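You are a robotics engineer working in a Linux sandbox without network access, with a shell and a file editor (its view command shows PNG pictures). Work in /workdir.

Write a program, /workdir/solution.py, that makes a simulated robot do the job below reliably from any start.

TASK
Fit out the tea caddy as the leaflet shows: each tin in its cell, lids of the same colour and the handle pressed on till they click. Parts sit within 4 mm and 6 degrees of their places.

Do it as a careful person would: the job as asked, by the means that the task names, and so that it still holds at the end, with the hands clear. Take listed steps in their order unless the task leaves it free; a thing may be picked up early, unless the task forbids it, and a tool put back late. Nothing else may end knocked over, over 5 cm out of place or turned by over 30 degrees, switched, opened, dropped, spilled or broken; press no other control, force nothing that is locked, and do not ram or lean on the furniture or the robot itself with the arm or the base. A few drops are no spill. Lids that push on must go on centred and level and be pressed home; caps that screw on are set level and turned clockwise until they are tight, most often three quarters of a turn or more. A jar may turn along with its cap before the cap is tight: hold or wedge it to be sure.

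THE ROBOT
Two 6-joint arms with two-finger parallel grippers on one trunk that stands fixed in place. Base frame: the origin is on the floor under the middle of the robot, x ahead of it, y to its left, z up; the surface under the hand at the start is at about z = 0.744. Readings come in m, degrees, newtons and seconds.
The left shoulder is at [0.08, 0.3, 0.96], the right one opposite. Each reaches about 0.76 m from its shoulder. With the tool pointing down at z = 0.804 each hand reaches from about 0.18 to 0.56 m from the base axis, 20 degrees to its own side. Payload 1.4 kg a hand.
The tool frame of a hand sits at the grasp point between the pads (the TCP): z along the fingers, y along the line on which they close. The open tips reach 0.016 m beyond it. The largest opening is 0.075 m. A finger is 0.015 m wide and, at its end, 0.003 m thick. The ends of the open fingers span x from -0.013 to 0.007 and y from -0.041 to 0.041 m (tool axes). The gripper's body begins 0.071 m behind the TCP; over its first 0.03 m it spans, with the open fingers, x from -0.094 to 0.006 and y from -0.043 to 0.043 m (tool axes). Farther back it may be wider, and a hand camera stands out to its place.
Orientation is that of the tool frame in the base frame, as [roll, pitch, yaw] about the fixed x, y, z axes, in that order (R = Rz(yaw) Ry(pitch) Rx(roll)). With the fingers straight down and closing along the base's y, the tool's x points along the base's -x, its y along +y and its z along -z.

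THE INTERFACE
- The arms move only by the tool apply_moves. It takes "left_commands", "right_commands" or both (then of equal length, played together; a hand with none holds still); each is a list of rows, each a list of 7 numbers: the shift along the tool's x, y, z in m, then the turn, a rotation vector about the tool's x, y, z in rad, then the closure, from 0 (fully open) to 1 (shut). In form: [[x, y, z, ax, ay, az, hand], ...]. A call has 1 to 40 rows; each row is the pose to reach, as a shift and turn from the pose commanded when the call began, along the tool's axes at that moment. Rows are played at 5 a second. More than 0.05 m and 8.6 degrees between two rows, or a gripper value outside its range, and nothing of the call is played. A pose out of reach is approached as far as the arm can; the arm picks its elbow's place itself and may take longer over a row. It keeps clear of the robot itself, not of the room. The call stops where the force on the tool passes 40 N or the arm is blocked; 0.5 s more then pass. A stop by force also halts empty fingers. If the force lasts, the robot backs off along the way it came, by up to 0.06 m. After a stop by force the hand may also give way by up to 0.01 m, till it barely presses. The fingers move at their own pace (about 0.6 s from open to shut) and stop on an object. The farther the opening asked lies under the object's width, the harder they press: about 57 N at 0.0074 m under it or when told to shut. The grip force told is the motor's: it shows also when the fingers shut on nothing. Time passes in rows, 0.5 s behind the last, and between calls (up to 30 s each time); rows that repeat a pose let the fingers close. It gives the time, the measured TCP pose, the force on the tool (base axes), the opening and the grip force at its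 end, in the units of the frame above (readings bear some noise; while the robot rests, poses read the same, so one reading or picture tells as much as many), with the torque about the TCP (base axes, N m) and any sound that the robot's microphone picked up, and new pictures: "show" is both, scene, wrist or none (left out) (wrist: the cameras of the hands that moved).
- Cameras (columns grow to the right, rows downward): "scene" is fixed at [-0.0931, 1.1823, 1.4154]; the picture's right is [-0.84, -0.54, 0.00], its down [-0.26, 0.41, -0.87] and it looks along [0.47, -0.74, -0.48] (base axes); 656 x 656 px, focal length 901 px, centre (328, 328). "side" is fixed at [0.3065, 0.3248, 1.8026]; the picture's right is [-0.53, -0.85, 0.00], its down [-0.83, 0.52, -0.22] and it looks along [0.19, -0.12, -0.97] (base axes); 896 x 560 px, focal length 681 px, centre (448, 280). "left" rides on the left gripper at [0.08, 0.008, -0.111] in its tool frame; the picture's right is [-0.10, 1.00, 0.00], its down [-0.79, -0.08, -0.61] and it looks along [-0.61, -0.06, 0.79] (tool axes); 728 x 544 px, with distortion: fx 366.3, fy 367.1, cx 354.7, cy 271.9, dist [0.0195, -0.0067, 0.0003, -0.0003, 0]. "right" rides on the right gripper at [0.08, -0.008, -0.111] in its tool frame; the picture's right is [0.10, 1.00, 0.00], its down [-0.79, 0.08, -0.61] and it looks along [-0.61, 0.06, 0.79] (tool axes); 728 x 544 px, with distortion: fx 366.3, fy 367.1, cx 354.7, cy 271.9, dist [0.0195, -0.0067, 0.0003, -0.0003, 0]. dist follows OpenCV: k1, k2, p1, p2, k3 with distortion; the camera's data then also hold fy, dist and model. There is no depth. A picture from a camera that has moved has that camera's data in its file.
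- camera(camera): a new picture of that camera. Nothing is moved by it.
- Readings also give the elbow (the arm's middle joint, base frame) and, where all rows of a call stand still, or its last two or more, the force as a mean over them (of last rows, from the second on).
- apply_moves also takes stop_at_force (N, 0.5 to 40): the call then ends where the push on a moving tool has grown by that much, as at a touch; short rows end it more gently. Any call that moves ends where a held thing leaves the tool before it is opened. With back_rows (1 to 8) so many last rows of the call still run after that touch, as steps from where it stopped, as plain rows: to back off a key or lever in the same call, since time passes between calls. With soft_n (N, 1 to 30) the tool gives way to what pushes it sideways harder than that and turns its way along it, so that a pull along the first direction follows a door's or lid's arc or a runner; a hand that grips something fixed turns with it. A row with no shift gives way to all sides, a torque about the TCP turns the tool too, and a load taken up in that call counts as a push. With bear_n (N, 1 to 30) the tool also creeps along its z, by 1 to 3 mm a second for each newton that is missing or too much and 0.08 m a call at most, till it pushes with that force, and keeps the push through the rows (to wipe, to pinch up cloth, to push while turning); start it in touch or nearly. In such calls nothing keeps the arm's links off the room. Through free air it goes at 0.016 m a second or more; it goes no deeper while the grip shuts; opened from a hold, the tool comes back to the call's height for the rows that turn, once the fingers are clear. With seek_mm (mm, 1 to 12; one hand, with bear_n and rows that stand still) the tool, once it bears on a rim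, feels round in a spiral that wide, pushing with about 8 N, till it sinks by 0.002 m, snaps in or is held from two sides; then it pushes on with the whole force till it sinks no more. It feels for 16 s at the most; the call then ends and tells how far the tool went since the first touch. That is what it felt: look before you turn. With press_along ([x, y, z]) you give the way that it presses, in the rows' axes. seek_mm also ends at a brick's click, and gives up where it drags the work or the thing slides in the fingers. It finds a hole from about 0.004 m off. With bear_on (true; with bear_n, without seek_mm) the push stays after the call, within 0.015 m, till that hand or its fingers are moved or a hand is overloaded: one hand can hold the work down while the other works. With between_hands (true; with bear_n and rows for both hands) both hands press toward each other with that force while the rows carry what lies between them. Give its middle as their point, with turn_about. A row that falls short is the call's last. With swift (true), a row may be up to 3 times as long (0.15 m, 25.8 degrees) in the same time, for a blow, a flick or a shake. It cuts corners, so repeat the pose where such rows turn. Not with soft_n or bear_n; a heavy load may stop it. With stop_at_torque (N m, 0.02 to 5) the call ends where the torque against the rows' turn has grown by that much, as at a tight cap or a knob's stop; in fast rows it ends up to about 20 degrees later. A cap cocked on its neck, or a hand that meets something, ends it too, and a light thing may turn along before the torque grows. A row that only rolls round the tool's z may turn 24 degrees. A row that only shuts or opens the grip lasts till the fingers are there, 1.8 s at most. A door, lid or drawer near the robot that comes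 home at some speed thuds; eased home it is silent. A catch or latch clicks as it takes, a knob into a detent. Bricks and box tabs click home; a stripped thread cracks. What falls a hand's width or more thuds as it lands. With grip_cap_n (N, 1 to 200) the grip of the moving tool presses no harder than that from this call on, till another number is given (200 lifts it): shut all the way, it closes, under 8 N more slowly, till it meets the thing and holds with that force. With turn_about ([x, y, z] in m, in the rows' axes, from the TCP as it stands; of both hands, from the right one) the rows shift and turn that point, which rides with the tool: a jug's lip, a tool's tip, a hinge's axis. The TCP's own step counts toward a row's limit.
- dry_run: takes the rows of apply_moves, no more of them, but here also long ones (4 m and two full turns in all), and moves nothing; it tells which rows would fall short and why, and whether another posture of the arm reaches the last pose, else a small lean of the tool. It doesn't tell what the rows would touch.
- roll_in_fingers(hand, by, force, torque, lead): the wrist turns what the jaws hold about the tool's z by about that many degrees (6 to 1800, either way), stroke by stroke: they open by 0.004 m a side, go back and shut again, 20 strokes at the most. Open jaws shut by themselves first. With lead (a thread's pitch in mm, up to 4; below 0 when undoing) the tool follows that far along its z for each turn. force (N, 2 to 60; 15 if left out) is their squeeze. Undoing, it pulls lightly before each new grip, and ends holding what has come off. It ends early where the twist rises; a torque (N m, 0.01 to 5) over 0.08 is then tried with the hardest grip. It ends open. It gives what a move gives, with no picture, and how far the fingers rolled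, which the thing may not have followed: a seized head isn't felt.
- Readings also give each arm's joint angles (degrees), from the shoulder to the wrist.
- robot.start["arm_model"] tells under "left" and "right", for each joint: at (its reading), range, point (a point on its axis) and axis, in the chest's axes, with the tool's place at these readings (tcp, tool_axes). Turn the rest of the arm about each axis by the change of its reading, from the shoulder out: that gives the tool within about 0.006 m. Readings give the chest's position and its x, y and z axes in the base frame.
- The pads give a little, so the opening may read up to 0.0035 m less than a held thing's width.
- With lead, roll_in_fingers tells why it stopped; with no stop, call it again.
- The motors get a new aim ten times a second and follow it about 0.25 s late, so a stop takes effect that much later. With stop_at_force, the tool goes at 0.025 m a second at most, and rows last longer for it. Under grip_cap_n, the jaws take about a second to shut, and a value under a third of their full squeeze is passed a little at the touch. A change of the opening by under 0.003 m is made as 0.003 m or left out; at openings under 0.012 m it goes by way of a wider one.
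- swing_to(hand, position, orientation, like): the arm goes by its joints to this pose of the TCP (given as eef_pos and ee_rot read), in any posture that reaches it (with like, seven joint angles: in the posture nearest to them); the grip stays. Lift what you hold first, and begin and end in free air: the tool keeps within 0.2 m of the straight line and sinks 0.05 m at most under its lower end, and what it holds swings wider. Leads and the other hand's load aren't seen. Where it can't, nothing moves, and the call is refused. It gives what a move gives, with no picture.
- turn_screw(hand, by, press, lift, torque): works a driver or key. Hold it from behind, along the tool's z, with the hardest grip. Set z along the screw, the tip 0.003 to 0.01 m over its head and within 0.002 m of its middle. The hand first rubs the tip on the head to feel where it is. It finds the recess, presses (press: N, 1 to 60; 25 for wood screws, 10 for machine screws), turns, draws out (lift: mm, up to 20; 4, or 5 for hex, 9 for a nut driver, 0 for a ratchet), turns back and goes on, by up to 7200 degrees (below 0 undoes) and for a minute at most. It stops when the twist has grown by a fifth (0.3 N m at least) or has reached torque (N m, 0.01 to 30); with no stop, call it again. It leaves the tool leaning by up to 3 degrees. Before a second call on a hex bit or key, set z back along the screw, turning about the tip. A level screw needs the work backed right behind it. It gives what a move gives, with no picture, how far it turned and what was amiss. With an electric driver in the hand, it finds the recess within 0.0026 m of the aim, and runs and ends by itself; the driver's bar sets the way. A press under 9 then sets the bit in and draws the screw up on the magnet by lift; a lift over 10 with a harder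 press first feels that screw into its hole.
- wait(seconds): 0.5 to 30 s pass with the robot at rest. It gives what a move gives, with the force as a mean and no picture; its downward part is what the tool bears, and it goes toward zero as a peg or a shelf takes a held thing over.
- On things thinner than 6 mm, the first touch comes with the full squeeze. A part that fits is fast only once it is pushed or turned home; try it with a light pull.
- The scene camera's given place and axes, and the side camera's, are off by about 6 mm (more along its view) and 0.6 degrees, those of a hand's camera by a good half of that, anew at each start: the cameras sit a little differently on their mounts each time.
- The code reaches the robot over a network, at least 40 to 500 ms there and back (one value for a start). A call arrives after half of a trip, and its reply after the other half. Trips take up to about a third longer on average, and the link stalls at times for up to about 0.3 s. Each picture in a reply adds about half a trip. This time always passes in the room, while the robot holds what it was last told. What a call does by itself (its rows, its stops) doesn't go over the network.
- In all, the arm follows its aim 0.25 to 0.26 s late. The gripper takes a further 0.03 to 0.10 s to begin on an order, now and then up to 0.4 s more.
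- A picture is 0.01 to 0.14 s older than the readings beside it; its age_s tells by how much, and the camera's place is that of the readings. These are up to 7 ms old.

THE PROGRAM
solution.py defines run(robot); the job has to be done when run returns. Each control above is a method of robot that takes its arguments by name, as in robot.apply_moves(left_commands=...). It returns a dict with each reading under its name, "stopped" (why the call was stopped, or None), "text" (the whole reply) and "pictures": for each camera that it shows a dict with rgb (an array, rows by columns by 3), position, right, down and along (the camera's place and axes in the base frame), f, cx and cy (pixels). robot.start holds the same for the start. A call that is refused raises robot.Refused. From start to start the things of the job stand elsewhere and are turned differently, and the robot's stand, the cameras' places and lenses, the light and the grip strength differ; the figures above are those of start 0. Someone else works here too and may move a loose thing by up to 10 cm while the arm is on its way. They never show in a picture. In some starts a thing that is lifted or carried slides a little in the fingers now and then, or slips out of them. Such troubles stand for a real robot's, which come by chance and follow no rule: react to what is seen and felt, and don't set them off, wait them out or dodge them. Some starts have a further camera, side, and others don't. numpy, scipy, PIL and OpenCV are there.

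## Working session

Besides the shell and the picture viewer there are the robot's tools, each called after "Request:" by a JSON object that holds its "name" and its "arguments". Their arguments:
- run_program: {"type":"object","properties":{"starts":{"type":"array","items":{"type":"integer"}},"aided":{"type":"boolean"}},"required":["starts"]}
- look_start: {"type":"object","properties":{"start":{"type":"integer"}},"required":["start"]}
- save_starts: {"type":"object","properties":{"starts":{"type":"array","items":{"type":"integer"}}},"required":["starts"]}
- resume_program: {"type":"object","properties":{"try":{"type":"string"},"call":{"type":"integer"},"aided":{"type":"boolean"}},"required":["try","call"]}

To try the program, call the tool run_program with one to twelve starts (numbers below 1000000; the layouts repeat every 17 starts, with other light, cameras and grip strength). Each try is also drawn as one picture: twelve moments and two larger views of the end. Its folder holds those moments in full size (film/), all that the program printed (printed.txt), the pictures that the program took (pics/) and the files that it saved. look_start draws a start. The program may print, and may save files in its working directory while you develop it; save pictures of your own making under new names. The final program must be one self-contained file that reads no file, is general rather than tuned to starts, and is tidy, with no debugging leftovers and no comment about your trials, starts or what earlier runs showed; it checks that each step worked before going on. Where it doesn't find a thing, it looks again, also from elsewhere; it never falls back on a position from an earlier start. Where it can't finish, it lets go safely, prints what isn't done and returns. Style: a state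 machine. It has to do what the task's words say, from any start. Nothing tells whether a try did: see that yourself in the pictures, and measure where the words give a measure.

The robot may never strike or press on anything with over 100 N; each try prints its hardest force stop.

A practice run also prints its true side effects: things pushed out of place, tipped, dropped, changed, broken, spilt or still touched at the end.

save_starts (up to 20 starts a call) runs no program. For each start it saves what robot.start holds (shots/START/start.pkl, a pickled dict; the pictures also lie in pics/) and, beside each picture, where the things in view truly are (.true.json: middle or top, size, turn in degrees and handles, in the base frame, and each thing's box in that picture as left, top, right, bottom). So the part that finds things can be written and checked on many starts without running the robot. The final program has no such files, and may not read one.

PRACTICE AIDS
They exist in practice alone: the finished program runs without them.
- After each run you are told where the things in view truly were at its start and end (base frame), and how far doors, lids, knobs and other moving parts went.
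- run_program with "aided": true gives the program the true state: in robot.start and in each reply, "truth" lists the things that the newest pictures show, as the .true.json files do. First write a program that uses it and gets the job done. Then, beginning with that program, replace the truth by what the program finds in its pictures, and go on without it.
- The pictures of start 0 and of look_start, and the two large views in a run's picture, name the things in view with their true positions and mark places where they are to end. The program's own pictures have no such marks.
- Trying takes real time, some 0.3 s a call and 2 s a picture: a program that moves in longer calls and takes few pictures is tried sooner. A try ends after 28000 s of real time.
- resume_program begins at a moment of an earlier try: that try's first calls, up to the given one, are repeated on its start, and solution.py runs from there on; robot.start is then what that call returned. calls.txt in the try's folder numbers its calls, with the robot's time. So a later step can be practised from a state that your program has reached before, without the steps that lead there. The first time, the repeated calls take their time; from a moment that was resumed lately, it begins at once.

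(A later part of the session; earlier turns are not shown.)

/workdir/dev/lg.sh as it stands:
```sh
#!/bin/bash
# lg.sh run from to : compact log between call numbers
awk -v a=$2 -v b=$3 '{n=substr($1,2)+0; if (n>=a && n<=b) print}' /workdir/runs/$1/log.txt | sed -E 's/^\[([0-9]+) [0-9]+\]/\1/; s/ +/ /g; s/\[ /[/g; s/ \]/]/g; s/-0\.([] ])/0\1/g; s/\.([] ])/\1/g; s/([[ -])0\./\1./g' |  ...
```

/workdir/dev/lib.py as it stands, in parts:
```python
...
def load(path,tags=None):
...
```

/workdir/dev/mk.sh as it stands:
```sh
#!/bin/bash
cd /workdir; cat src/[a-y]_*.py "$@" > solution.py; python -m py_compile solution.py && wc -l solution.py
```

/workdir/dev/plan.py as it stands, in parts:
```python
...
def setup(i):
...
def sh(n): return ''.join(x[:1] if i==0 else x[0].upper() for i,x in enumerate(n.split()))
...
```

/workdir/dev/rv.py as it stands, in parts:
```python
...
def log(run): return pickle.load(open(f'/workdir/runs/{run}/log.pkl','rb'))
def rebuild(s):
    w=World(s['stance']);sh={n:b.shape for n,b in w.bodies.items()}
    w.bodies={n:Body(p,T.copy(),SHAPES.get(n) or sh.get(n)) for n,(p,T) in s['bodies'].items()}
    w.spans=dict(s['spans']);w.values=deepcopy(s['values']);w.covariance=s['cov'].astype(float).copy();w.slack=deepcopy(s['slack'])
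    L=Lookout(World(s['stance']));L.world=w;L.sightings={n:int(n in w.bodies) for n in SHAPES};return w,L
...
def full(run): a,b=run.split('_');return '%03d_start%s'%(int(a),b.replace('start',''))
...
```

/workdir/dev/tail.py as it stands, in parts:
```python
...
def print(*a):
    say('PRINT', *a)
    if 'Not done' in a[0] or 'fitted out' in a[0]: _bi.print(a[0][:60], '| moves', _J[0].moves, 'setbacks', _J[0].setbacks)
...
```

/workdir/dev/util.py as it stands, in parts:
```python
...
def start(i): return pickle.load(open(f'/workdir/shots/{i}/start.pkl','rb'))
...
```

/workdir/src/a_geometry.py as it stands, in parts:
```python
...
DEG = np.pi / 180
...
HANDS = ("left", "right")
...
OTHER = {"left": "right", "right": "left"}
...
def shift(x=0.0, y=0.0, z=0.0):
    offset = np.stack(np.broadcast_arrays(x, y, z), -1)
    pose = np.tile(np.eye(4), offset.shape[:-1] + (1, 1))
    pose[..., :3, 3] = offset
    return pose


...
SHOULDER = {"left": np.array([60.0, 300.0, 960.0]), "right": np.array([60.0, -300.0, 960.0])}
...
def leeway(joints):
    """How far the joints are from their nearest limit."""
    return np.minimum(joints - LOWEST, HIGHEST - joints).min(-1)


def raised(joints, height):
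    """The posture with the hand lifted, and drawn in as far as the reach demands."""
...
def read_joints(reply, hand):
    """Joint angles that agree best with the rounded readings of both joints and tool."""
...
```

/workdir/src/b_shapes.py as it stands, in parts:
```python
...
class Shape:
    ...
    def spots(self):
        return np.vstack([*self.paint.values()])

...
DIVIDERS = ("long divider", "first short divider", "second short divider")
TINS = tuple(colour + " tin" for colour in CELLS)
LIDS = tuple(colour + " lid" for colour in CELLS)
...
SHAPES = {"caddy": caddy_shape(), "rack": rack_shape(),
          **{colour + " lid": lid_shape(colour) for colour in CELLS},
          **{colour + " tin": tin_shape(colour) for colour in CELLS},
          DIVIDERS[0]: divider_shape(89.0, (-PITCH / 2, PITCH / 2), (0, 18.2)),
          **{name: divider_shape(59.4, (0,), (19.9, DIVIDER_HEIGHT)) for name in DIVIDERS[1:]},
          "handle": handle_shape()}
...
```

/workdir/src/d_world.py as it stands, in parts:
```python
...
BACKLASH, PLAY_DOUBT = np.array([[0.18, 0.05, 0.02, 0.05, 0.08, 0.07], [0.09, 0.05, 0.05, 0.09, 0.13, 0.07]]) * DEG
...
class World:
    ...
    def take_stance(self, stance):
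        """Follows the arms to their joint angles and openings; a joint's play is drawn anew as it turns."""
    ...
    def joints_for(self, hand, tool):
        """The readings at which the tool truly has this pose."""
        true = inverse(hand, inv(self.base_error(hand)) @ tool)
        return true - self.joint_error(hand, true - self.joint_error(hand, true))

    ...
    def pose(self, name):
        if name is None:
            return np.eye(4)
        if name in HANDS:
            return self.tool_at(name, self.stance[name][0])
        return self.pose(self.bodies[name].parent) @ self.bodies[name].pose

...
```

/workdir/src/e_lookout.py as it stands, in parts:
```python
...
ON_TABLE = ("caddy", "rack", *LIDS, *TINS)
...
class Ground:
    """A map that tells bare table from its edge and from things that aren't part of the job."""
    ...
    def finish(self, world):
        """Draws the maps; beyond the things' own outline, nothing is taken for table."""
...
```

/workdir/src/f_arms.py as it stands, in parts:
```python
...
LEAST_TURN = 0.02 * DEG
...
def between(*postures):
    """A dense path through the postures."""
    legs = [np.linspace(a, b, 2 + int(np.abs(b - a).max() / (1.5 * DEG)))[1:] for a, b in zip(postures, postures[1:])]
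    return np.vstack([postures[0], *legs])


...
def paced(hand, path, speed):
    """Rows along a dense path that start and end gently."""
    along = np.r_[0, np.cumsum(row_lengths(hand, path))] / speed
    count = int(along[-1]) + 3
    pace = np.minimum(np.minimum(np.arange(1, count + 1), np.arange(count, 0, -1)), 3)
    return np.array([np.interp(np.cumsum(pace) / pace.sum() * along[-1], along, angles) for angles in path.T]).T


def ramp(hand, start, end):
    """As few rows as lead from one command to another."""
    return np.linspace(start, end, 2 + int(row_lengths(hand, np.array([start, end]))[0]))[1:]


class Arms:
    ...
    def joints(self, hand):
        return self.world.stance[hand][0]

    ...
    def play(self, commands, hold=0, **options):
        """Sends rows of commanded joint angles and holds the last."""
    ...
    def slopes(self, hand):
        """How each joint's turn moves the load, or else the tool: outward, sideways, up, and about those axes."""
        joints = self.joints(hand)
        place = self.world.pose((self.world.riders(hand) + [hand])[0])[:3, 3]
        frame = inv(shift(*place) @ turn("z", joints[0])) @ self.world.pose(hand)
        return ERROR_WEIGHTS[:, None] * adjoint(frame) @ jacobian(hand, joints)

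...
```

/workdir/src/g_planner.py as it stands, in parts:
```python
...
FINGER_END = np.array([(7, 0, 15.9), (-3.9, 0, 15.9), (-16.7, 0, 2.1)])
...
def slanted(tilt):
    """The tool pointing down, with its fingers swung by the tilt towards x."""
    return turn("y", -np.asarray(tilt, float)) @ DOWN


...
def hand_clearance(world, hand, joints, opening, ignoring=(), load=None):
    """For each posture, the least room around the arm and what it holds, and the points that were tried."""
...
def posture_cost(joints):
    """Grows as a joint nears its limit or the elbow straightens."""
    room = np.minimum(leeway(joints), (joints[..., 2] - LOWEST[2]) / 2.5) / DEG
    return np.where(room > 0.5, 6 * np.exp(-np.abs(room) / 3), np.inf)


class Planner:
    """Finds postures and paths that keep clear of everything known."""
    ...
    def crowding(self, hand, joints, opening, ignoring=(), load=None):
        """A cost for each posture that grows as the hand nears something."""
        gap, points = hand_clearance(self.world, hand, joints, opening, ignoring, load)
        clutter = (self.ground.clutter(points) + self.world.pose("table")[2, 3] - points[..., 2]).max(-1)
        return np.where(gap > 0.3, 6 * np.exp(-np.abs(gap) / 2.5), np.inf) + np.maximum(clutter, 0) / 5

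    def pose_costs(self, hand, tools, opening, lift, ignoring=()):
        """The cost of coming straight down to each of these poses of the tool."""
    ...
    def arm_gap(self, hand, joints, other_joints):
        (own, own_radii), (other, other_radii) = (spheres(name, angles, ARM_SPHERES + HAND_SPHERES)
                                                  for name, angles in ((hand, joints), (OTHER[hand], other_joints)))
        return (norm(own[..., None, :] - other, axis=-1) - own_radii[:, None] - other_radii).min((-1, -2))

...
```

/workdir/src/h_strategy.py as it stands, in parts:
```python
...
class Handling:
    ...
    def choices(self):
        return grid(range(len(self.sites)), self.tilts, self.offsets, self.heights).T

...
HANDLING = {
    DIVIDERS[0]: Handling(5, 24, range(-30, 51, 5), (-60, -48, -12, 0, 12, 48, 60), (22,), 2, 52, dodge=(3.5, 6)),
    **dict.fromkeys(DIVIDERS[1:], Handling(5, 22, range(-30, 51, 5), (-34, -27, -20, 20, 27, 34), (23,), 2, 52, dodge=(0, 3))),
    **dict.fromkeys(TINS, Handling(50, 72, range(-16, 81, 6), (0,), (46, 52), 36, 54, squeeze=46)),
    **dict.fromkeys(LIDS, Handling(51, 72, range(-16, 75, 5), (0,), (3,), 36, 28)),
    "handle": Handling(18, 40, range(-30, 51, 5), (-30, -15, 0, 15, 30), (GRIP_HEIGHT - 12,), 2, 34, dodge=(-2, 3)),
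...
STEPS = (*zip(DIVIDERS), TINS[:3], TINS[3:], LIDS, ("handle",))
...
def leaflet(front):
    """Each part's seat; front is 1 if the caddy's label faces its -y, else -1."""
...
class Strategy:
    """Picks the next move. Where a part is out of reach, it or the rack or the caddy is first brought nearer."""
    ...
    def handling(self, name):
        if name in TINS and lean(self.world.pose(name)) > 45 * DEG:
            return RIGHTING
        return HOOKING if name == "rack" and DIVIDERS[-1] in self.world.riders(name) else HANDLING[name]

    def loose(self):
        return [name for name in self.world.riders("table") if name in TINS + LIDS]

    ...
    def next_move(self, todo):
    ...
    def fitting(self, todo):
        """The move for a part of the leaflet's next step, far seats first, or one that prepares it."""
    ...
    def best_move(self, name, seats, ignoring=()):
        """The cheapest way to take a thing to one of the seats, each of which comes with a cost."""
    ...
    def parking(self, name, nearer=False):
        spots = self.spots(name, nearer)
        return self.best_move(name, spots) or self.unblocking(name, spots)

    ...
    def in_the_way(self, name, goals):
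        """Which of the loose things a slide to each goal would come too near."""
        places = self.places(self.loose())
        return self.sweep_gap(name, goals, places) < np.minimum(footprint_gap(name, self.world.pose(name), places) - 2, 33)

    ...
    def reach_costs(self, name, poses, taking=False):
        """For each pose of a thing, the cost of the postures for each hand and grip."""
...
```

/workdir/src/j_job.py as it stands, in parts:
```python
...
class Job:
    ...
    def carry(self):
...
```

View /workdir/v/a.png

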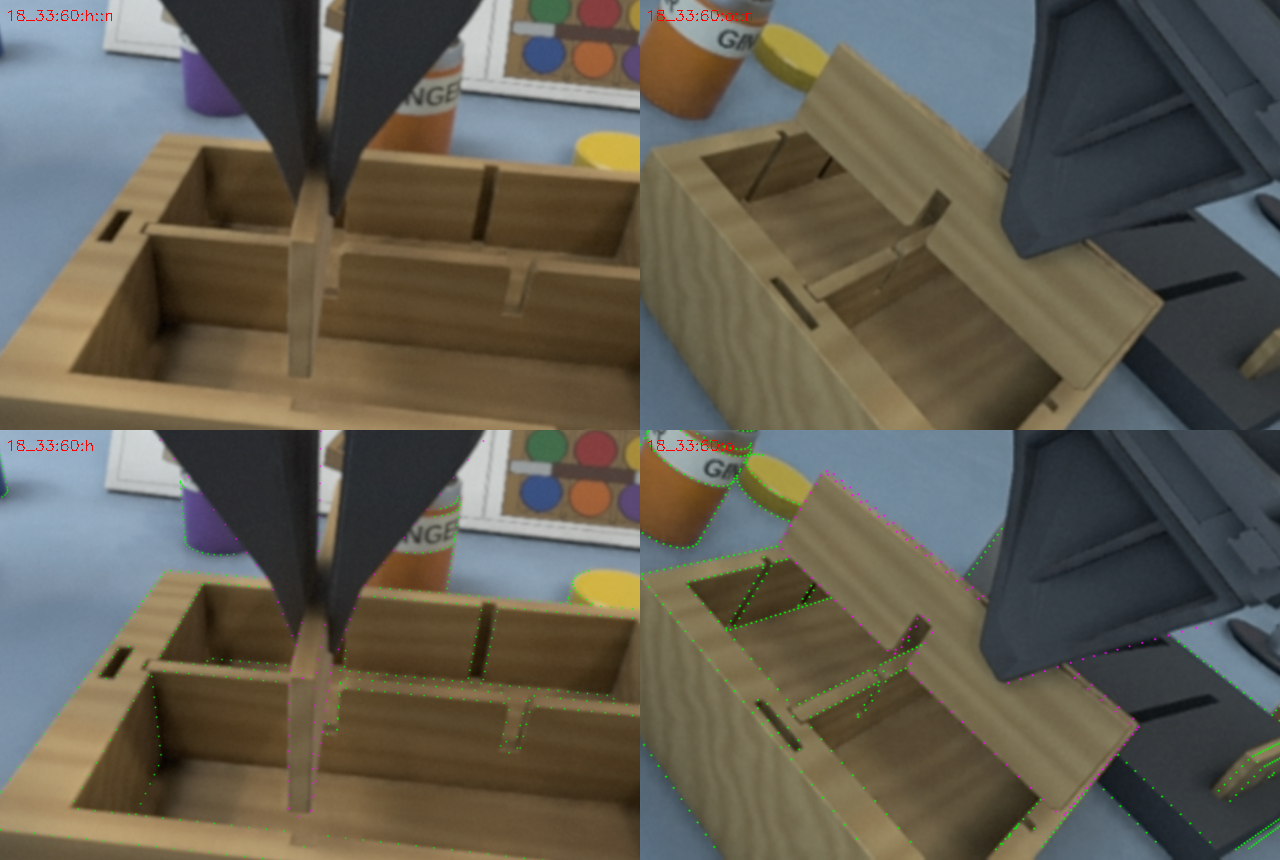

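```bash
cd /workdir && export OMP_NUM_THREADS=1; cat dev/ed.py; cat > /tmp/e1.py <<'E'
import sys; sys.path.insert(0,'/workdir/dev')
from ed import *
between(F,'        commands, sides = {}, {}\n','    def slopes(','''        commands, sides, slacks = {}, {}, dict(self.world.slack)
        for hand, path in paths.items():
            side = [np.zeros(6)]
            for step in np.diff(path, axis=0):
                side.append(np.clip(side[-1] + step / LEAST_TURN, -1, 1))
                slacks[hand] = np.clip(slacks[hand] - step, -BACKLASH, BACKLASH)
            led = self.led(hand, path, np.array([side[1], *side[1:]]), effort)
            commands[hand] = np.vstack([ramp(hand, self.command[hand], led[0]), paced(hand, led, speed)])
            sides[hand] = np.trunc(side[-1])
        self.play(commands, hold=1)
        for hand, path in paths.items():
            turned_back = np.ptp(path, axis=0) > np.abs(path[-1] - path[0]) + BACKLASH
            self.world.slack[hand] = np.where(turned_back, slacks[hand], self.world.slack[hand])
            lag = learning / 2 * np.clip(path[-1] - self.joints(hand), -0.6 * DEG, 0.6 * DEG)
            self.bias[hand] += lag * np.abs(sides[hand])
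            self.extra_friction[hand] += lag * sides[hand]

''')
E
python /tmp/e1.py; sed -n '/def follow/,/def slopes/p' src/f_arms.py | tail -5; sed -n 1,60p dev/rv.py; cat dev/plan.py; dev/lg.sh 018_start2 8 40 150
```

```text
def sub(path, a, b):
    path=path if path.startswith('/') else '/workdir/'+path
    s=open(path).read(); assert s.count(a)==1,(path,a,s.count(a)); open(path,'w').write(s.replace(a,b))
def between(path, a, b, new):
    """replace from the start of a up to the start of b"""
    path=path if path.startswith('/') else '/workdir/'+path
    s=open(path).read(); assert s.count(a)==1,(path,a,s.count(a)); i=s.index(a); j=s.index(b,i+1) if b else len(s); open(path,'w').write(s[:i]+new+s[j:])
A,B,C,D,E,F,G,H,J=['src/%s.py'%n for n in 'a_geometry b_shapes c_picture d_world e_lookout f_arms g_planner h_strategy j_job'.split()]
            lag = learning / 2 * np.clip(path[-1] - self.joints(hand), -0.6 * DEG, 0.6 * DEG)
            self.bias[hand] += lag * np.abs(sides[hand])
            self.extra_friction[hand] += lag * sides[hand]

    def slopes(self, hand):
"""rv.py run:call:cam ...  overlay after re-studying the picture from the saved state (suffix :0 = before, :n = no overlay)"""
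import sys; sys.path.insert(0,'/workdir/dev')
from lib import *
import functools
@functools.lru_cache(None)
def log(run): return pickle.load(open(f'/workdir/runs/{run}/log.pkl','rb'))
def rebuild(s):
    w=World(s['stance']);sh={n:b.shape for n,b in w.bodies.items()}
    w.bodies={n:Body(p,T.copy(),SHAPES.get(n) or sh.get(n)) for n,(p,T) in s['bodies'].items()}
    w.spans=dict(s['spans']);w.values=deepcopy(s['values']);w.covariance=s['cov'].astype(float).copy();w.slack=deepcopy(s['slack'])
    L=Lookout(World(s['stance']));L.world=w;L.sightings={n:int(n in w.bodies) for n in SHAPES};return w,L
def picture(run,n,c):
    d=dict(log(run)[n]['r']['pictures'][c]);k=sum(c in e['r']['pictures'] for e in log(run)[:n]);d['rgb']=cv2.imread(sorted(glob.glob(f'/workdir/runs/{run}/pics/*_{c}.png'),key=lambda f:int(f.split('/')[-1].split('_')[0]))[k])[:,:,::-1];return Picture(c,d)
CAM={'l':'left','r':'right','s':'scene','t':'side'}
def full(run): a,b=run.split('_');return '%03d_start%s'%(int(a),b.replace('start',''))
if __name__=='__main__':
    ims=[]
    for a in sys.argv[1:]:
        run,n,c,*o=a.split(':');run=full(run);n=next(e['n'] for e in log(run)[int(n):] if 'world' in e and CAM[c] in e['r']['pictures']);p=picture(run,n,CAM[c]);w,L=rebuild(log(run)[n]['world'])
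        out=[]
        for k in SHAPES:
            if k in w.bodies:
                m=w.match(p,k)
                if m.score and (not SHAPES[k].rings or w.bodies[k].parent!='table' or m.score<.6): out.append('%s %.2f/%.2f/%.0f/%.1f'%(''.join(x[:2] for x in k.split()),m.score,m.share,m.surprise,L.paint(p,k,m,1)))
        print(a,'; '.join(out).replace('0.','.'))
        if not o: L.study(p)
        im=overlay(w,p,['x'] if o==['n'] else None)
        if p.hand: im=im[::-1,::-1].copy()
        cv2.putText(im,a,(5,20),0,.6,(0,0,255),2);ims.append(im)
    cv2.imwrite('/workdir/v/a.png',mont(ims,2 if len(ims)>1 else 1,728,544) if len(ims)<5 else mont(ims,3,546,408))
"""strategy alone, moves applied by teleport"""
import sys; sys.path.insert(0,'/workdir/dev')
from lib import *
import os
def setup(i):
    w=World({h:(REST[h],8) for h in HANDS});L=Lookout(w);G=Ground()
    th=util.things(i);z=np.mean([t['foot_top_z'][0] for t in th if ' tin' in t['name']])*1e3
    w.put('table',None,shift(z=z),spread())
    for t in th:
        n={'tea caddy':'caddy','long divider':'rack'}.get(t['name']) or (t['name'].split()[0]+(' lid' if 'lid' in t['name'] else ' tin'))
        if n in ON_TABLE: L.place(w,n,shift(*np.array(t['centre'][:2])*1e3)@turn('z',t['yaw']*DEG*(n in('caddy','rack'))),spread())
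    f='/workdir/maps/%d.pkl'%i
    if os.path.exists(f): G.views,G.votes=pickle.load(open(f,'rb'))
    else:
        G.views+=5;G.votes+=5*(G.cells[:,0]>min(w.pose(n)[0,3] for n in w.riders('table'))-45)
    G.finish(w);return w,G
def sh(n): return ''.join(x[:1] if i==0 else x[0].upper() for i,x in enumerate(n.split()))
def plan(i):
    w,G=setup(i);S=Strategy(Planner(w,G));todo=[n for s in STEPS for n in s];out=[];t0=time.time()
    if any(n not in w.bodies for n in ON_TABLE): return '%d incomplete truth'%i
    home=w.bodies['rack'].pose
    while len(out)<40:
        m=S.next_move(todo) if todo else S.restoring('rack',home)
        if not m:
            if not todo:
                if norm((w.bodies['rack'].pose-home)[:3,3])>40: out.append('FAIL-restore')
                break
            n=todo.pop(0);out.append('FAIL-'+sh(n));w.put(n,S.seats[n].parent,S.seats[n].pose,spread());continue
        d=norm((m.seat.pose-w.bodies[m.name].pose)[:2,3]);tilt=np.arccos(-m.grip[2,2])/DEG
        if m.seat.parent=='table': out.append('[%s %s%.0f d%.0f]'%(m.name if ' ' not in m.name else sh(m.name),m.hand[0],tilt,d))
        else: out.append('%s:%s%.0f%s'%(sh(m.name),m.hand[0],tilt,'(%.0f)'%m.cost if m.cost>4.5 else ''));todo.remove(m.name)
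        w.put(m.name,m.seat.parent,m.seat.pose if not SHAPES[m.name].rings else shift(*m.seat.pose[:3,3]),spread())
    return '%d %.0fs '%(i,time.time()-t0)+' '.join(out)
if __name__=='__main__':
    from multiprocessing import Pool
    with Pool(2) as p:
        for r in p.imap(plan,[int(a) for a in sys.argv[1:]]): print(r,flush=True)
8 look lr ca ra grL reL yeL blL orL puL grT reT yeT blT orT puT fiSD seSD ha 17 
8 == MOVE orange tin left -> table cost .8 tilt 10 from [513 98] to [560 220]
8 REACH
11 look l ca 4 
13 look rls ca ra orT 17 
14 == MOVE green lid right -> table cost 4.3 tilt 1 from [473 -116] to [430 -170]
14 REACH
17 look r ca ra grL 5 [45.6 -51.5 0] lean [0 0]
17 GRIP
18 settle 1 2 [1.3 -1.2 1.9 -.1 -.2 -.4]
19 go [.6 -.4 .4 -.1 -.1 .1] [45.6 -51.5 0] lean [0 0]
19 settle 0 1.50 [.6 -.4 .4 -.1 -.1 .1]
20 fingers .00 49.90 60.00
20 LIFT
21 go [1.1 .1 3.6 0 -.3 0] 
21 CARRY
23 look r ca grL 3 [-1.2 2.2 24.6] lean [-.3 -.8]
23 ENTER
24 settle 1 2 [-1.4 .8 -5.4 -.2 .3 .4]
25 dip [-1.6 1.5 -.9] lean [-.3 -.4]
25 RELEASE
26 push [0 0 0] felt [4.2, 2.7, .8] [-1.6 1.3 -.5] lean [-.3 -.3]
27 fingers 56 55.90 .10
28 go [-1.2 0 1.9 0 -.1 0] [0 0 0] lean [0 0]
28 CHECK
29 look rl ca grL 8 [-.9 1.2 -.1] lean [0 0]
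29 FINISH
31 look lrs ca ra grL reL yeL blL orL puL grT reT yeT blT orT puT fiSD seSD ha 17 
31 PRINT Not done: long divider, first short divider, second short divider, green tin, red tin, yellow tin, blue tin, orange tin, purple tin, green li
```

```bash
cd /workdir && export OMP_NUM_THREADS=1; head -20 dev/lib.py; cat > dev/st.py <<'E'
"""helpers: strategy/planner from a logged world; top view drawing"""
import sys; sys.path.insert(0,'/workdir/dev')
from rv import *
def state(run,n):
    run=full(run);e=next(e for e in log(run)[n::-1] if 'world' in e);w,L=rebuild(e['world']);G=Ground()
    G.views,G.votes=pickle.load(open(f'/workdir/runs/{run}/map.pkl','rb'));w0,_=rebuild(next(e for e in log(run)[8:] if 'world' in e)['world']);G.finish(w0)
    w.take_stance({h:(read_joints(log(run)[n]['r'],h),round(log(run)[n]['r'][h+'_width']*1e3,1)) for h in HANDS})
    P=Planner(w,G);return w,G,P,Strategy(P)
def top(w,G,z=0.9):
    im=np.full((int(700*z),int(1100*z),3),255,np.uint8);px=lambda p:np.c_[(550-p[:,1])*z,(900-p[:,0])*z].astype(np.int32)
    for c,r,h in zip(px(G.cells),G.reaches.ravel(),G.heights.ravel()):
        if r or h: cv2.circle(im,tuple(c),4,(200,200,255) if h else (225,225,225),-1)
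    col=dict(green=(0,160,0),red=(0,0,220),yellow=(0,200,220),blue=(220,80,0),orange=(0,130,255),purple=(160,0,160))
    for n in SHAPES:
        if n in w.bodies:
            pts=px(carry(w.pose(n),np.vstack(SHAPES[n].solids)));cv2.drawContours(im,[cv2.convexHull(pts)],0,col.get(n.split()[0],(0,0,0)),-1 if 'tin' in n else 2)
    return im
E
cat > /tmp/t2.py <<'E'
import sys; sys.path.insert(0,'/workdir/dev')
from st import *
np.set_printoptions(precision=1,suppress=True)
w,G,P,S=state('18_2',31);todo=[n for s in STEPS for n in s]
print(S.next_move(todo),S.goals)
n='long divider';others=S.loose();m=S.best_move(n,[(S.seats[n],0)],others);print(m and (m.hand,m.cost))
for o in others:
    m2=S.best_move(n,[(S.seats[n],0)],[o])
    if m2: print('without',o,m2.cost,S.parking(o))
a=top(w,G,.65)
w,G,P,S=state('18_14',1145);b=top(w,G,.65);cv2.imwrite('v/a.png',np.hstack([a,b]))
S.seats=leaflet(np.sign(w.bodies['green tin'].pose[1,3]));m=S.fitting(['orange lid','purple lid','handle']);print(m.name,m.hand,m.cost,m.seat.parent)
goal=w.joints_for(m.hand,shift(z=m.handling.lift)@w.pose(m.name)@m.grip);print(goal/DEG,{h:w.stance[h][0]/DEG for h in HANDS})
for q in (goal,w.stance[m.hand][0]): print([hand_clearance(w,m.hand,raised(q,h),72)[0] for h in (0,5,10,20,40,80)],P.arm_gap(m.hand,q,w.stance[OTHER[m.hand]][0]))
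E
dev/mk.sh dev/tail.py; python /tmp/t2.py
```

```text
import glob,sys,pickle,time
sys.path.insert(0,'/workdir/dev')
import util
from util import things,mont
for _f in sorted(glob.glob('/workdir/src/[a-y]_*.py')): exec(compile(open(_f).read(),_f,'exec'))
np.set_printoptions(precision=2,suppress=True,linewidth=200)
def stance_of(r): return {h:(read_joints(r,h),r[h+'_width']*1e3) for h in HANDS}
def load(path,tags=None):
    out=[];truth={}
    for k,(tag,qc,r) in enumerate(pickle.load(open(path+'/log.pkl','rb'))):
        for t in r.get('truth') or []: truth.setdefault((t['name'],) if 'short' not in t['name'] else (t['name'],tuple(np.round(t['centre'],2))),t)
        if tags and tag not in tags or 'left_width' not in r: continue
        for c,d in (r.get('pictures') or {}).items():
            if 1:
                p=Picture(c,d);p.stance=stance_of(r);p.tag=tag;p.k=k;out.append(p)
    return out,list(truth.values())
def new_world(pics):
    w=World(pics[0].stance)
    for h in HANDS:
        p=next((p for p in pics if p.camera==h+' camera'),None)
2128 solution.py
None {'caddy': array([[ -1. ,   0.2,   0. , 485.9],
       [ -0.2,  -1. ,   0. ,  -0.5],
       [  0. ,   0. ,   1. , 748.1],
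       [  0. ,   0. ,   0. ,   1. ]]), 'rack': array([[   0.4,    0.9,    0. ,  567.3],
       [  -0.9,    0.4,    0. , -324.9],
       [   0. ,    0. ,    1. ,  748.1],
       [   0. ,    0. ,    0. ,    1. ]])}
None
orange lid right 7.557049030344364 orange tin
[  1.4  79.  -59.6  28.5 -12.   -8.8] {'left': array([25.2, -6.9, 18.6, 78.1,  0.1,  0.4]), 'right': array([-20.1,  -6.8,  18.3,  78.2,   0.3,  -0.2])}
[np.float64(1.068731213534626), np.float64(-2.312435269593905), np.float64(-7.320784476542443), np.float64(-17.3413072308244), np.float64(-25.40236500186242), np.float64(14.771263539555349)] 524.1064391607781
[np.float64(24.0), np.float64(24.0), np.float64(24.0), np.float64(24.0), np.float64(24.0), np.float64(24.0)] 481.1820941366932
```

View /workdir/v/a.png

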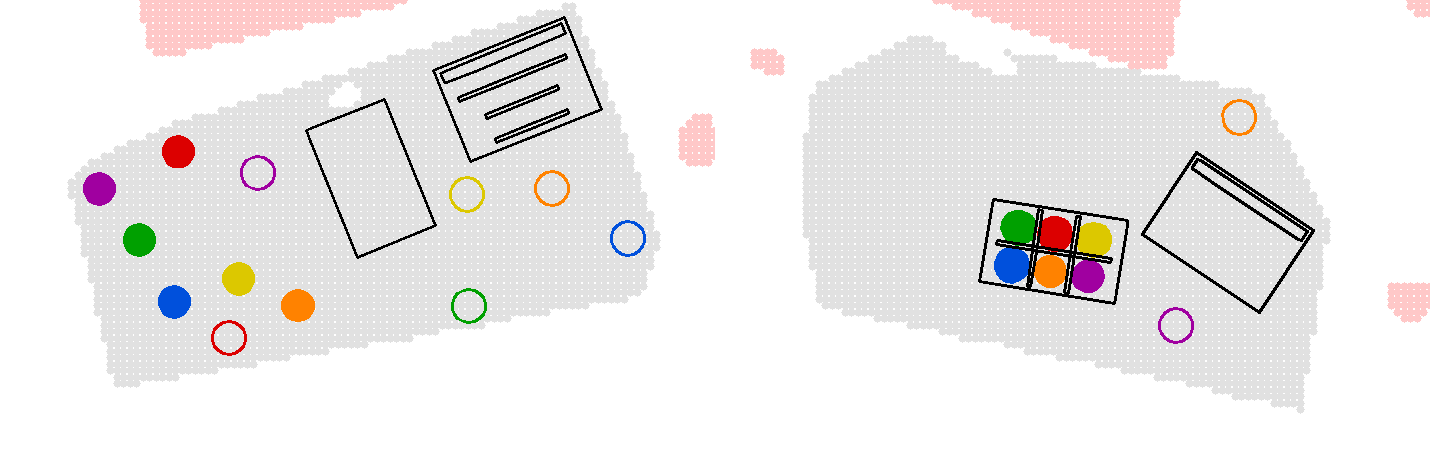

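```bash
cd /workdir && export OMP_NUM_THREADS=1; cat > /tmp/t2.py <<'E'
import sys; sys.path.insert(0,'/workdir/dev')
from st import *
np.set_printoptions(precision=1,suppress=True)
w,G,P,S=state('18_2',31);todo=[n for s in STEPS for n in s]
S.next_move(todo)
for k,g in S.goals.items():
    b=np.array(S.loose())[S.in_the_way(k,g)].tolist();print(k,b,[(len(S.spots(x)),bool(S.parking(x))) for x in b])
h=HANDLING['caddy'];g=S.goals['caddy']
for hand in HANDS:
    a=P.pose_costs(hand,w.pose('caddy')@h.takes,h.opening,h.lift);b=P.pose_costs(hand,g@h.grips,h.parting,h.lift,('caddy',))
    print(hand,np.isfinite(a).sum(),np.isfinite(b).sum(),np.isfinite(a+b).sum())
c=(S.reach_costs('caddy',g[None])+S.reach_costs('caddy',w.pose('caddy')[None]))[0];k=np.flatnonzero(np.isfinite(c));print(k,c[k],h.choices.T[k%len(h.costs)])
E
python /tmp/t2.py; grep -n "def raised" -A8 src/a_geometry.py
```

```text
caddy [] []
rack ['yellow lid', 'blue lid', 'orange lid'] [(20, True), (20, True), (20, True)]
left 4 11 0
right 5 22 0
[ 72  73  75  76  77  78  79  80 177 180 181 183 184 185 186 187 188] [1.5 3.4 1.9 1.6 2.2 2.6 2.3 2.6 1.8 1.4 1.2 1.9 1.6 2.  2.6 2.3 2.6] [[  2.  40. -30.  24.]
 [  2.  40.   0.  24.]
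 [  2.  50. -30.  24.]
 [  2.  50.   0.  24.]
 [  2.  50.  30.  24.]
 [  2.  60. -30.  24.]
 [  2.  60.   0.  24.]
 [  2.  60.  30.  24.]
 [  2.  30. -30.  24.]
 [  2.  40. -30.  24.]
 [  2.  40.   0.  24.]
 [  2.  50. -30.  24.]
 [  2.  50.   0.  24.]
 [  2.  50.  30.  24.]
 [  2.  60. -30.  24.]
 [  2.  60.   0.  24.]
 [  2.  60.  30.  24.]]
163:def raised(joints, height):
164-    """The posture with the hand lifted, and drawn in as far as the reach demands."""
165-    upper, fore = joints[1], joints[1] + joints[2] + FOREARM_BEND
166-    out = UPPER_ARM * np.sin(upper) + FOREARM * np.sin(fore)
167-    up = UPPER_ARM * np.cos(upper) + FOREARM * np.cos(fore)
168-    reach = max(np.hypot(out, up), 505)
169-    up = min(up + height, 480)
170-    shoulder, elbow = bend(min(out, np.sqrt(reach ** 2 - up ** 2)), up)
171-    lifted = np.r_[joints[0], shoulder, elbow, joints[1:4].sum() - shoulder - elbow, joints[4:]]
```

```bash
cd /workdir && export OMP_NUM_THREADS=1; cat > /tmp/e2.py <<'E'
import sys; sys.path.insert(0,'/workdir/dev')
from ed import *
between(G,'    def pose_costs(','    def arm_gap(','''    def pose_costs(self, hand, tools, opening, lift, ignoring=()):
        """The cost of coming straight down to each of these poses of the tool, with nothing overhead."""
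        costs = np.zeros(tools.shape[:-2])
        for height, swing in ((0, 0), (lift, 0), (lift / 2, 0), (lift, 3), (lift, 6)):
            alive = np.isfinite(costs)
            joints = self.world.joints_for(hand, shift(z=height) @ tools[alive]) - (0, swing * DEG, 0, 0, 0, 0)
            cost = posture_cost(joints)
            if np.isfinite(cost).any():
                cost[np.isfinite(cost)] += self.crowding(hand, joints[np.isfinite(cost)], opening, ignoring)
            costs[alive] = np.maximum(costs[alive], cost)
        return costs

''')
E
python /tmp/e2.py; cat > dev/cats.py <<'E'
import sys; sys.path.insert(0,'/workdir/dev')
from plan import *
def cat(i):
    w,G=setup(i);P=Planner(w,G);out=[]
    if any(n not in w.bodies for n in ON_TABLE): return '%d(%d) incomplete'%(i,i%17)
    for n in TINS+LIDS:
        d=min(norm(w.pose(n)[:2,3]-SHOULDER[h][:2]) for h in HANDS)
        if d<560: continue
        h=HANDLING[n]
        ok=lambda ign:any(np.isfinite(P.pose_costs(hand,w.pose(n)@h.grips,h.opening,h.lift,ign)).any() for hand in HANDS)
        loose=[k for k in TINS+LIDS if k!=n]+list(DIVIDERS)
        if ok(loose): continue
        out.append('%s:%s%.0f'%(sh(n),'far' if not ok(loose+['caddy','rack','handle']) else 'handle' if ok(loose+['handle']) else 'rack' if ok(loose+['handle','rack']) else 'caddy',d))
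    return '%d(%d) %s'%(i,i%17,' '.join(out)) if out else ''
from multiprocessing import Pool
print('; '.join(r for r in Pool(2).map(cat,sorted(range(97),key=lambda i:(i%17,i))) if r))
E
time python dev/cats.py
```

```text
18(1) gT:far868; 35(1) gT:far975 yT:far763 oT:far840; 52(1) gT:far963 yT:far760 oT:far813; 86(1) gT:far963 yT:far760 oT:far813; 5(5) rT:far753; 39(5) rT:far753; 56(5) rT:far753; 73(5) rT:far753; 90(5) rT:far753; 6(6) bL:far726; 23(6) bL:rack676; 40(6) bL:far726; 57(6) bL:handle675; 74(6) bL:far725; 91(6) bL:rack676; 10(10) bL:far747; 44(10) bL:far747; 61(10) bL:far747; 78(10) bL:far747; 95(10) bL:far747; 11(11) incomplete; 45(11) incomplete; 62(11) incomplete; 13(13) oL:far696; 30(13) oL:far744; 47(13) oL:far744; 64(13) oL:far744; 81(13) oL:far696; 15(15) bL:handle616; 32(15) bL:handle616; 49(15) gT:far801; 66(15) bL:handle616; 83(15) bL:handle616
real	0m3.820s
user	0m6.777s
sys	0m0.232s
```

```bash
cd /workdir && export OMP_NUM_THREADS=1; sed -n '/^SHOULDER/,/^def raised/p' src/a_geometry.py | grep -v '^$' | head -75; python - <<'E'
import pickle
s=pickle.load(open('shots/0/start.pkl','rb'));m=s['arm_model']['right']
print([j['range'] for j in m['joints']] if 'joints' in m else m)
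E
```

```text
SHOULDER = {"left": np.array([60.0, 300.0, 960.0]), "right": np.array([60.0, -300.0, 960.0])}
UPPER_ARM, FOREARM, FOREARM_BEND = 264.0, np.hypot(245, 60), np.arctan2(245, 60)
JOINTS = (((0, 0, 0), "z", 1), ((20, 0, 0), "y", 1), ((0, 0, UPPER_ARM), "y", 1),
          ((245, 0, 60), "y", 1), ((74, 0, 0), "z", -1), ((0, 0, 0), "x", 1))
FLANGE = shift(166.3, 0, -44) @ turn("y", 90 * DEG)
LOWEST = np.array([-120, -80, -72, -85, -85, -114]) * DEG
HIGHEST = np.array([120, 112, 80, 85, 85, 114]) * DEG
def links(hand, joints):
    """The poses of the six joints and of the tool."""
    pose, poses = shift(*SHOULDER[hand]), []
    for k, (offset, axis, sign) in enumerate(JOINTS):
        pose = pose @ shift(*offset) @ turn(axis, sign * joints[..., k])
        poses.append(pose)
    return poses + [pose @ FLANGE]
def forward(hand, joints):
    return links(hand, joints)[-1]
def jacobian(hand, joints):
    """The tool's motion, in its own axes, for each joint's turn."""
    *poses, tool = links(hand, joints)
    return np.array([sign * adjoint(inv(tool) @ pose)[:, 3 + "xyz".index(axis)]
                     for pose, (_, axis, sign) in zip(poses, JOINTS)]).T
def torques(hand, joints, point, force):
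    """What the joints have to give for a force at a point of the tool."""
    *poses, tool = links(hand, joints)
    place = carry(tool, [point])[..., 0, :]
    return np.stack([sign * (np.cross(place - pose[..., :3, 3], force) * pose[..., :3, "xyz".index(axis)]).sum(-1)
                     for pose, (_, axis, sign) in zip(poses, JOINTS)], -1)
def bend(out, up):
    """Shoulder and elbow angles that put the wrist so far out and up from the shoulder."""
    cosine = (out ** 2 + up ** 2 - UPPER_ARM ** 2 - FOREARM ** 2) / (2 * UPPER_ARM * FOREARM)
    elbow = np.arccos(np.clip(cosine, -1, 1))
    inner = np.arctan2(FOREARM * np.sin(elbow), UPPER_ARM + FOREARM * np.cos(elbow))
    return np.arctan2(out, up) - inner, elbow - FOREARM_BEND
def inverse(hand, tool):
    wrist = shift(*-SHOULDER[hand]) @ tool @ inv(FLANGE)
    swing = np.arctan2(wrist[..., 1, 3], wrist[..., 0, 3])
    wrist = turn("z", -swing) @ wrist
    yaw = -np.arcsin(np.clip(wrist[..., 1, 0], -1, 1))
    pitch = np.arctan2(-wrist[..., 2, 0], wrist[..., 0, 0])
    rest = turn("z", yaw) @ turn("y", -pitch) @ wrist
    roll = np.arctan2(rest[..., 2, 1], rest[..., 1, 1])
    shoulder, elbow = bend(wrist[..., 0, 3] - 20 - 74 * np.cos(pitch), wrist[..., 2, 3] + 74 * np.sin(pitch))
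    return np.stack([swing, shoulder, elbow, pitch - shoulder - elbow, yaw, roll], -1)
def leeway(joints):
    """How far the joints are from their nearest limit."""
    return np.minimum(joints - LOWEST, HIGHEST - joints).min(-1)
def raised(joints, height):
{'at': [45.8, 19.54, 0.0, 84.31, 76.02, 90.42, 44.52], 'range': [[-148.0, 173.0], [-88.0, 118.0], [0.0, 0.0], [2.0, 175.0], [-88.0, 88.0], [2.0, 178.0], [-118.0, 118.0]], 'point': [[0.06, -0.3, -0.0409], [0.0739, -0.2856, 0.0], [0.0739, -0.2856, 0.0], [0.1355, -0.2223, 0.2488], [0.3113, -0.0415, 0.2484], [0.339, -0.0131, 0.1745], [0.3117, -0.0415, 0.1391]], 'axis': [[0.0, 0.0, 1.0], [-0.717, 0.6971, 0.0], [0.0, 0.0, 0.0], [-0.717, 0.6971, 0.0], [-0.717, 0.6971, 0.0], [-0.6971, -0.717, -0.0023], [0.0068, -0.0034, -1.0]], 'slides': [False, False, False, False, False, False, False], 'tcp': [0.2686, -0.0429, 0.0078], 'tool_axes': [[-0.9997, -0.0224, -0.0067], [-0.0223, 0.9997, -0.0036], [0.0068, -0.0034, -1.0]]}
```

```bash
cd /workdir && export OMP_NUM_THREADS=1; cat > /tmp/t3.py <<'E'
import sys; sys.path.insert(0,'/workdir/dev')
from st import *
from plan import setup
ims=[]
for i in (6,23,57,10,13,30,15,5,49):
    w,G=setup(i);z=.44;im=np.full((int(700*z),int(1100*z),3),255,np.uint8)
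    c=np.mean([w.pose(n)[1,3] for n in ON_TABLE]);px=lambda p:np.c_[(550+c-p[:,1])*z,(900-p[:,0])*z].astype(np.int32)
    col=dict(green=(0,160,0),red=(0,0,220),yellow=(0,200,220),blue=(220,80,0),orange=(0,130,255),purple=(160,0,160))
    for h in HANDS:
        for r in (500,710): cv2.circle(im,tuple(px(SHOULDER[h][None])[0]),int(r*z),(200,200,200),1)
    for n in SHAPES:
        pts=px(carry(w.pose(n),np.vstack(SHAPES[n].solids)));cv2.drawContours(im,[cv2.convexHull(pts)],0,col.get(n.split()[0],(0,0,0)),-1 if 'tin' in n else 1+('lid' in n))
    cv2.putText(im,str(i),(5,20),0,.6,(0,0,0),2);cv2.rectangle(im,(0,0),im.shape[1::-1],(0,0,0));ims.append(im)
cv2.imwrite('v/a.png',np.vstack([np.hstack(ims[k:k+3]) for k in (0,3,6)]))
w,G=setup(10);P=Planner(w,G)
for z in (3,14,46,66):
  o=[]
  for tilt in range(50,91,5):
    T=slanted(tilt*DEG);T=shift(*-carry(T,FINGER_END)[1])@T
    d=np.arange(680,800,2);tools=shift(60+d,300,w.pose('table')[2,3]+z)@T
    q=w.joints_for('left',tools);ok=(leeway(q)>1.2*DEG)&(hand_clearance(w,'left',q,16,SHAPES)[0]>0)
    o.append('%d:%s'%(tilt,d[ok].max() if ok.any() else '-'))
  print(z,*o)
E
python /tmp/t3.py
```

```text
3 50:- 55:- 60:- 65:- 70:- 75:- 80:- 85:- 90:-
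14 50:706 55:- 60:- 65:- 70:- 75:- 80:- 85:- 90:-
46 50:704 55:722 60:736 65:- 70:- 75:- 80:- 85:- 90:-
66 50:704 55:720 60:736 65:750 70:762 75:- 80:- 85:- 90:-
```

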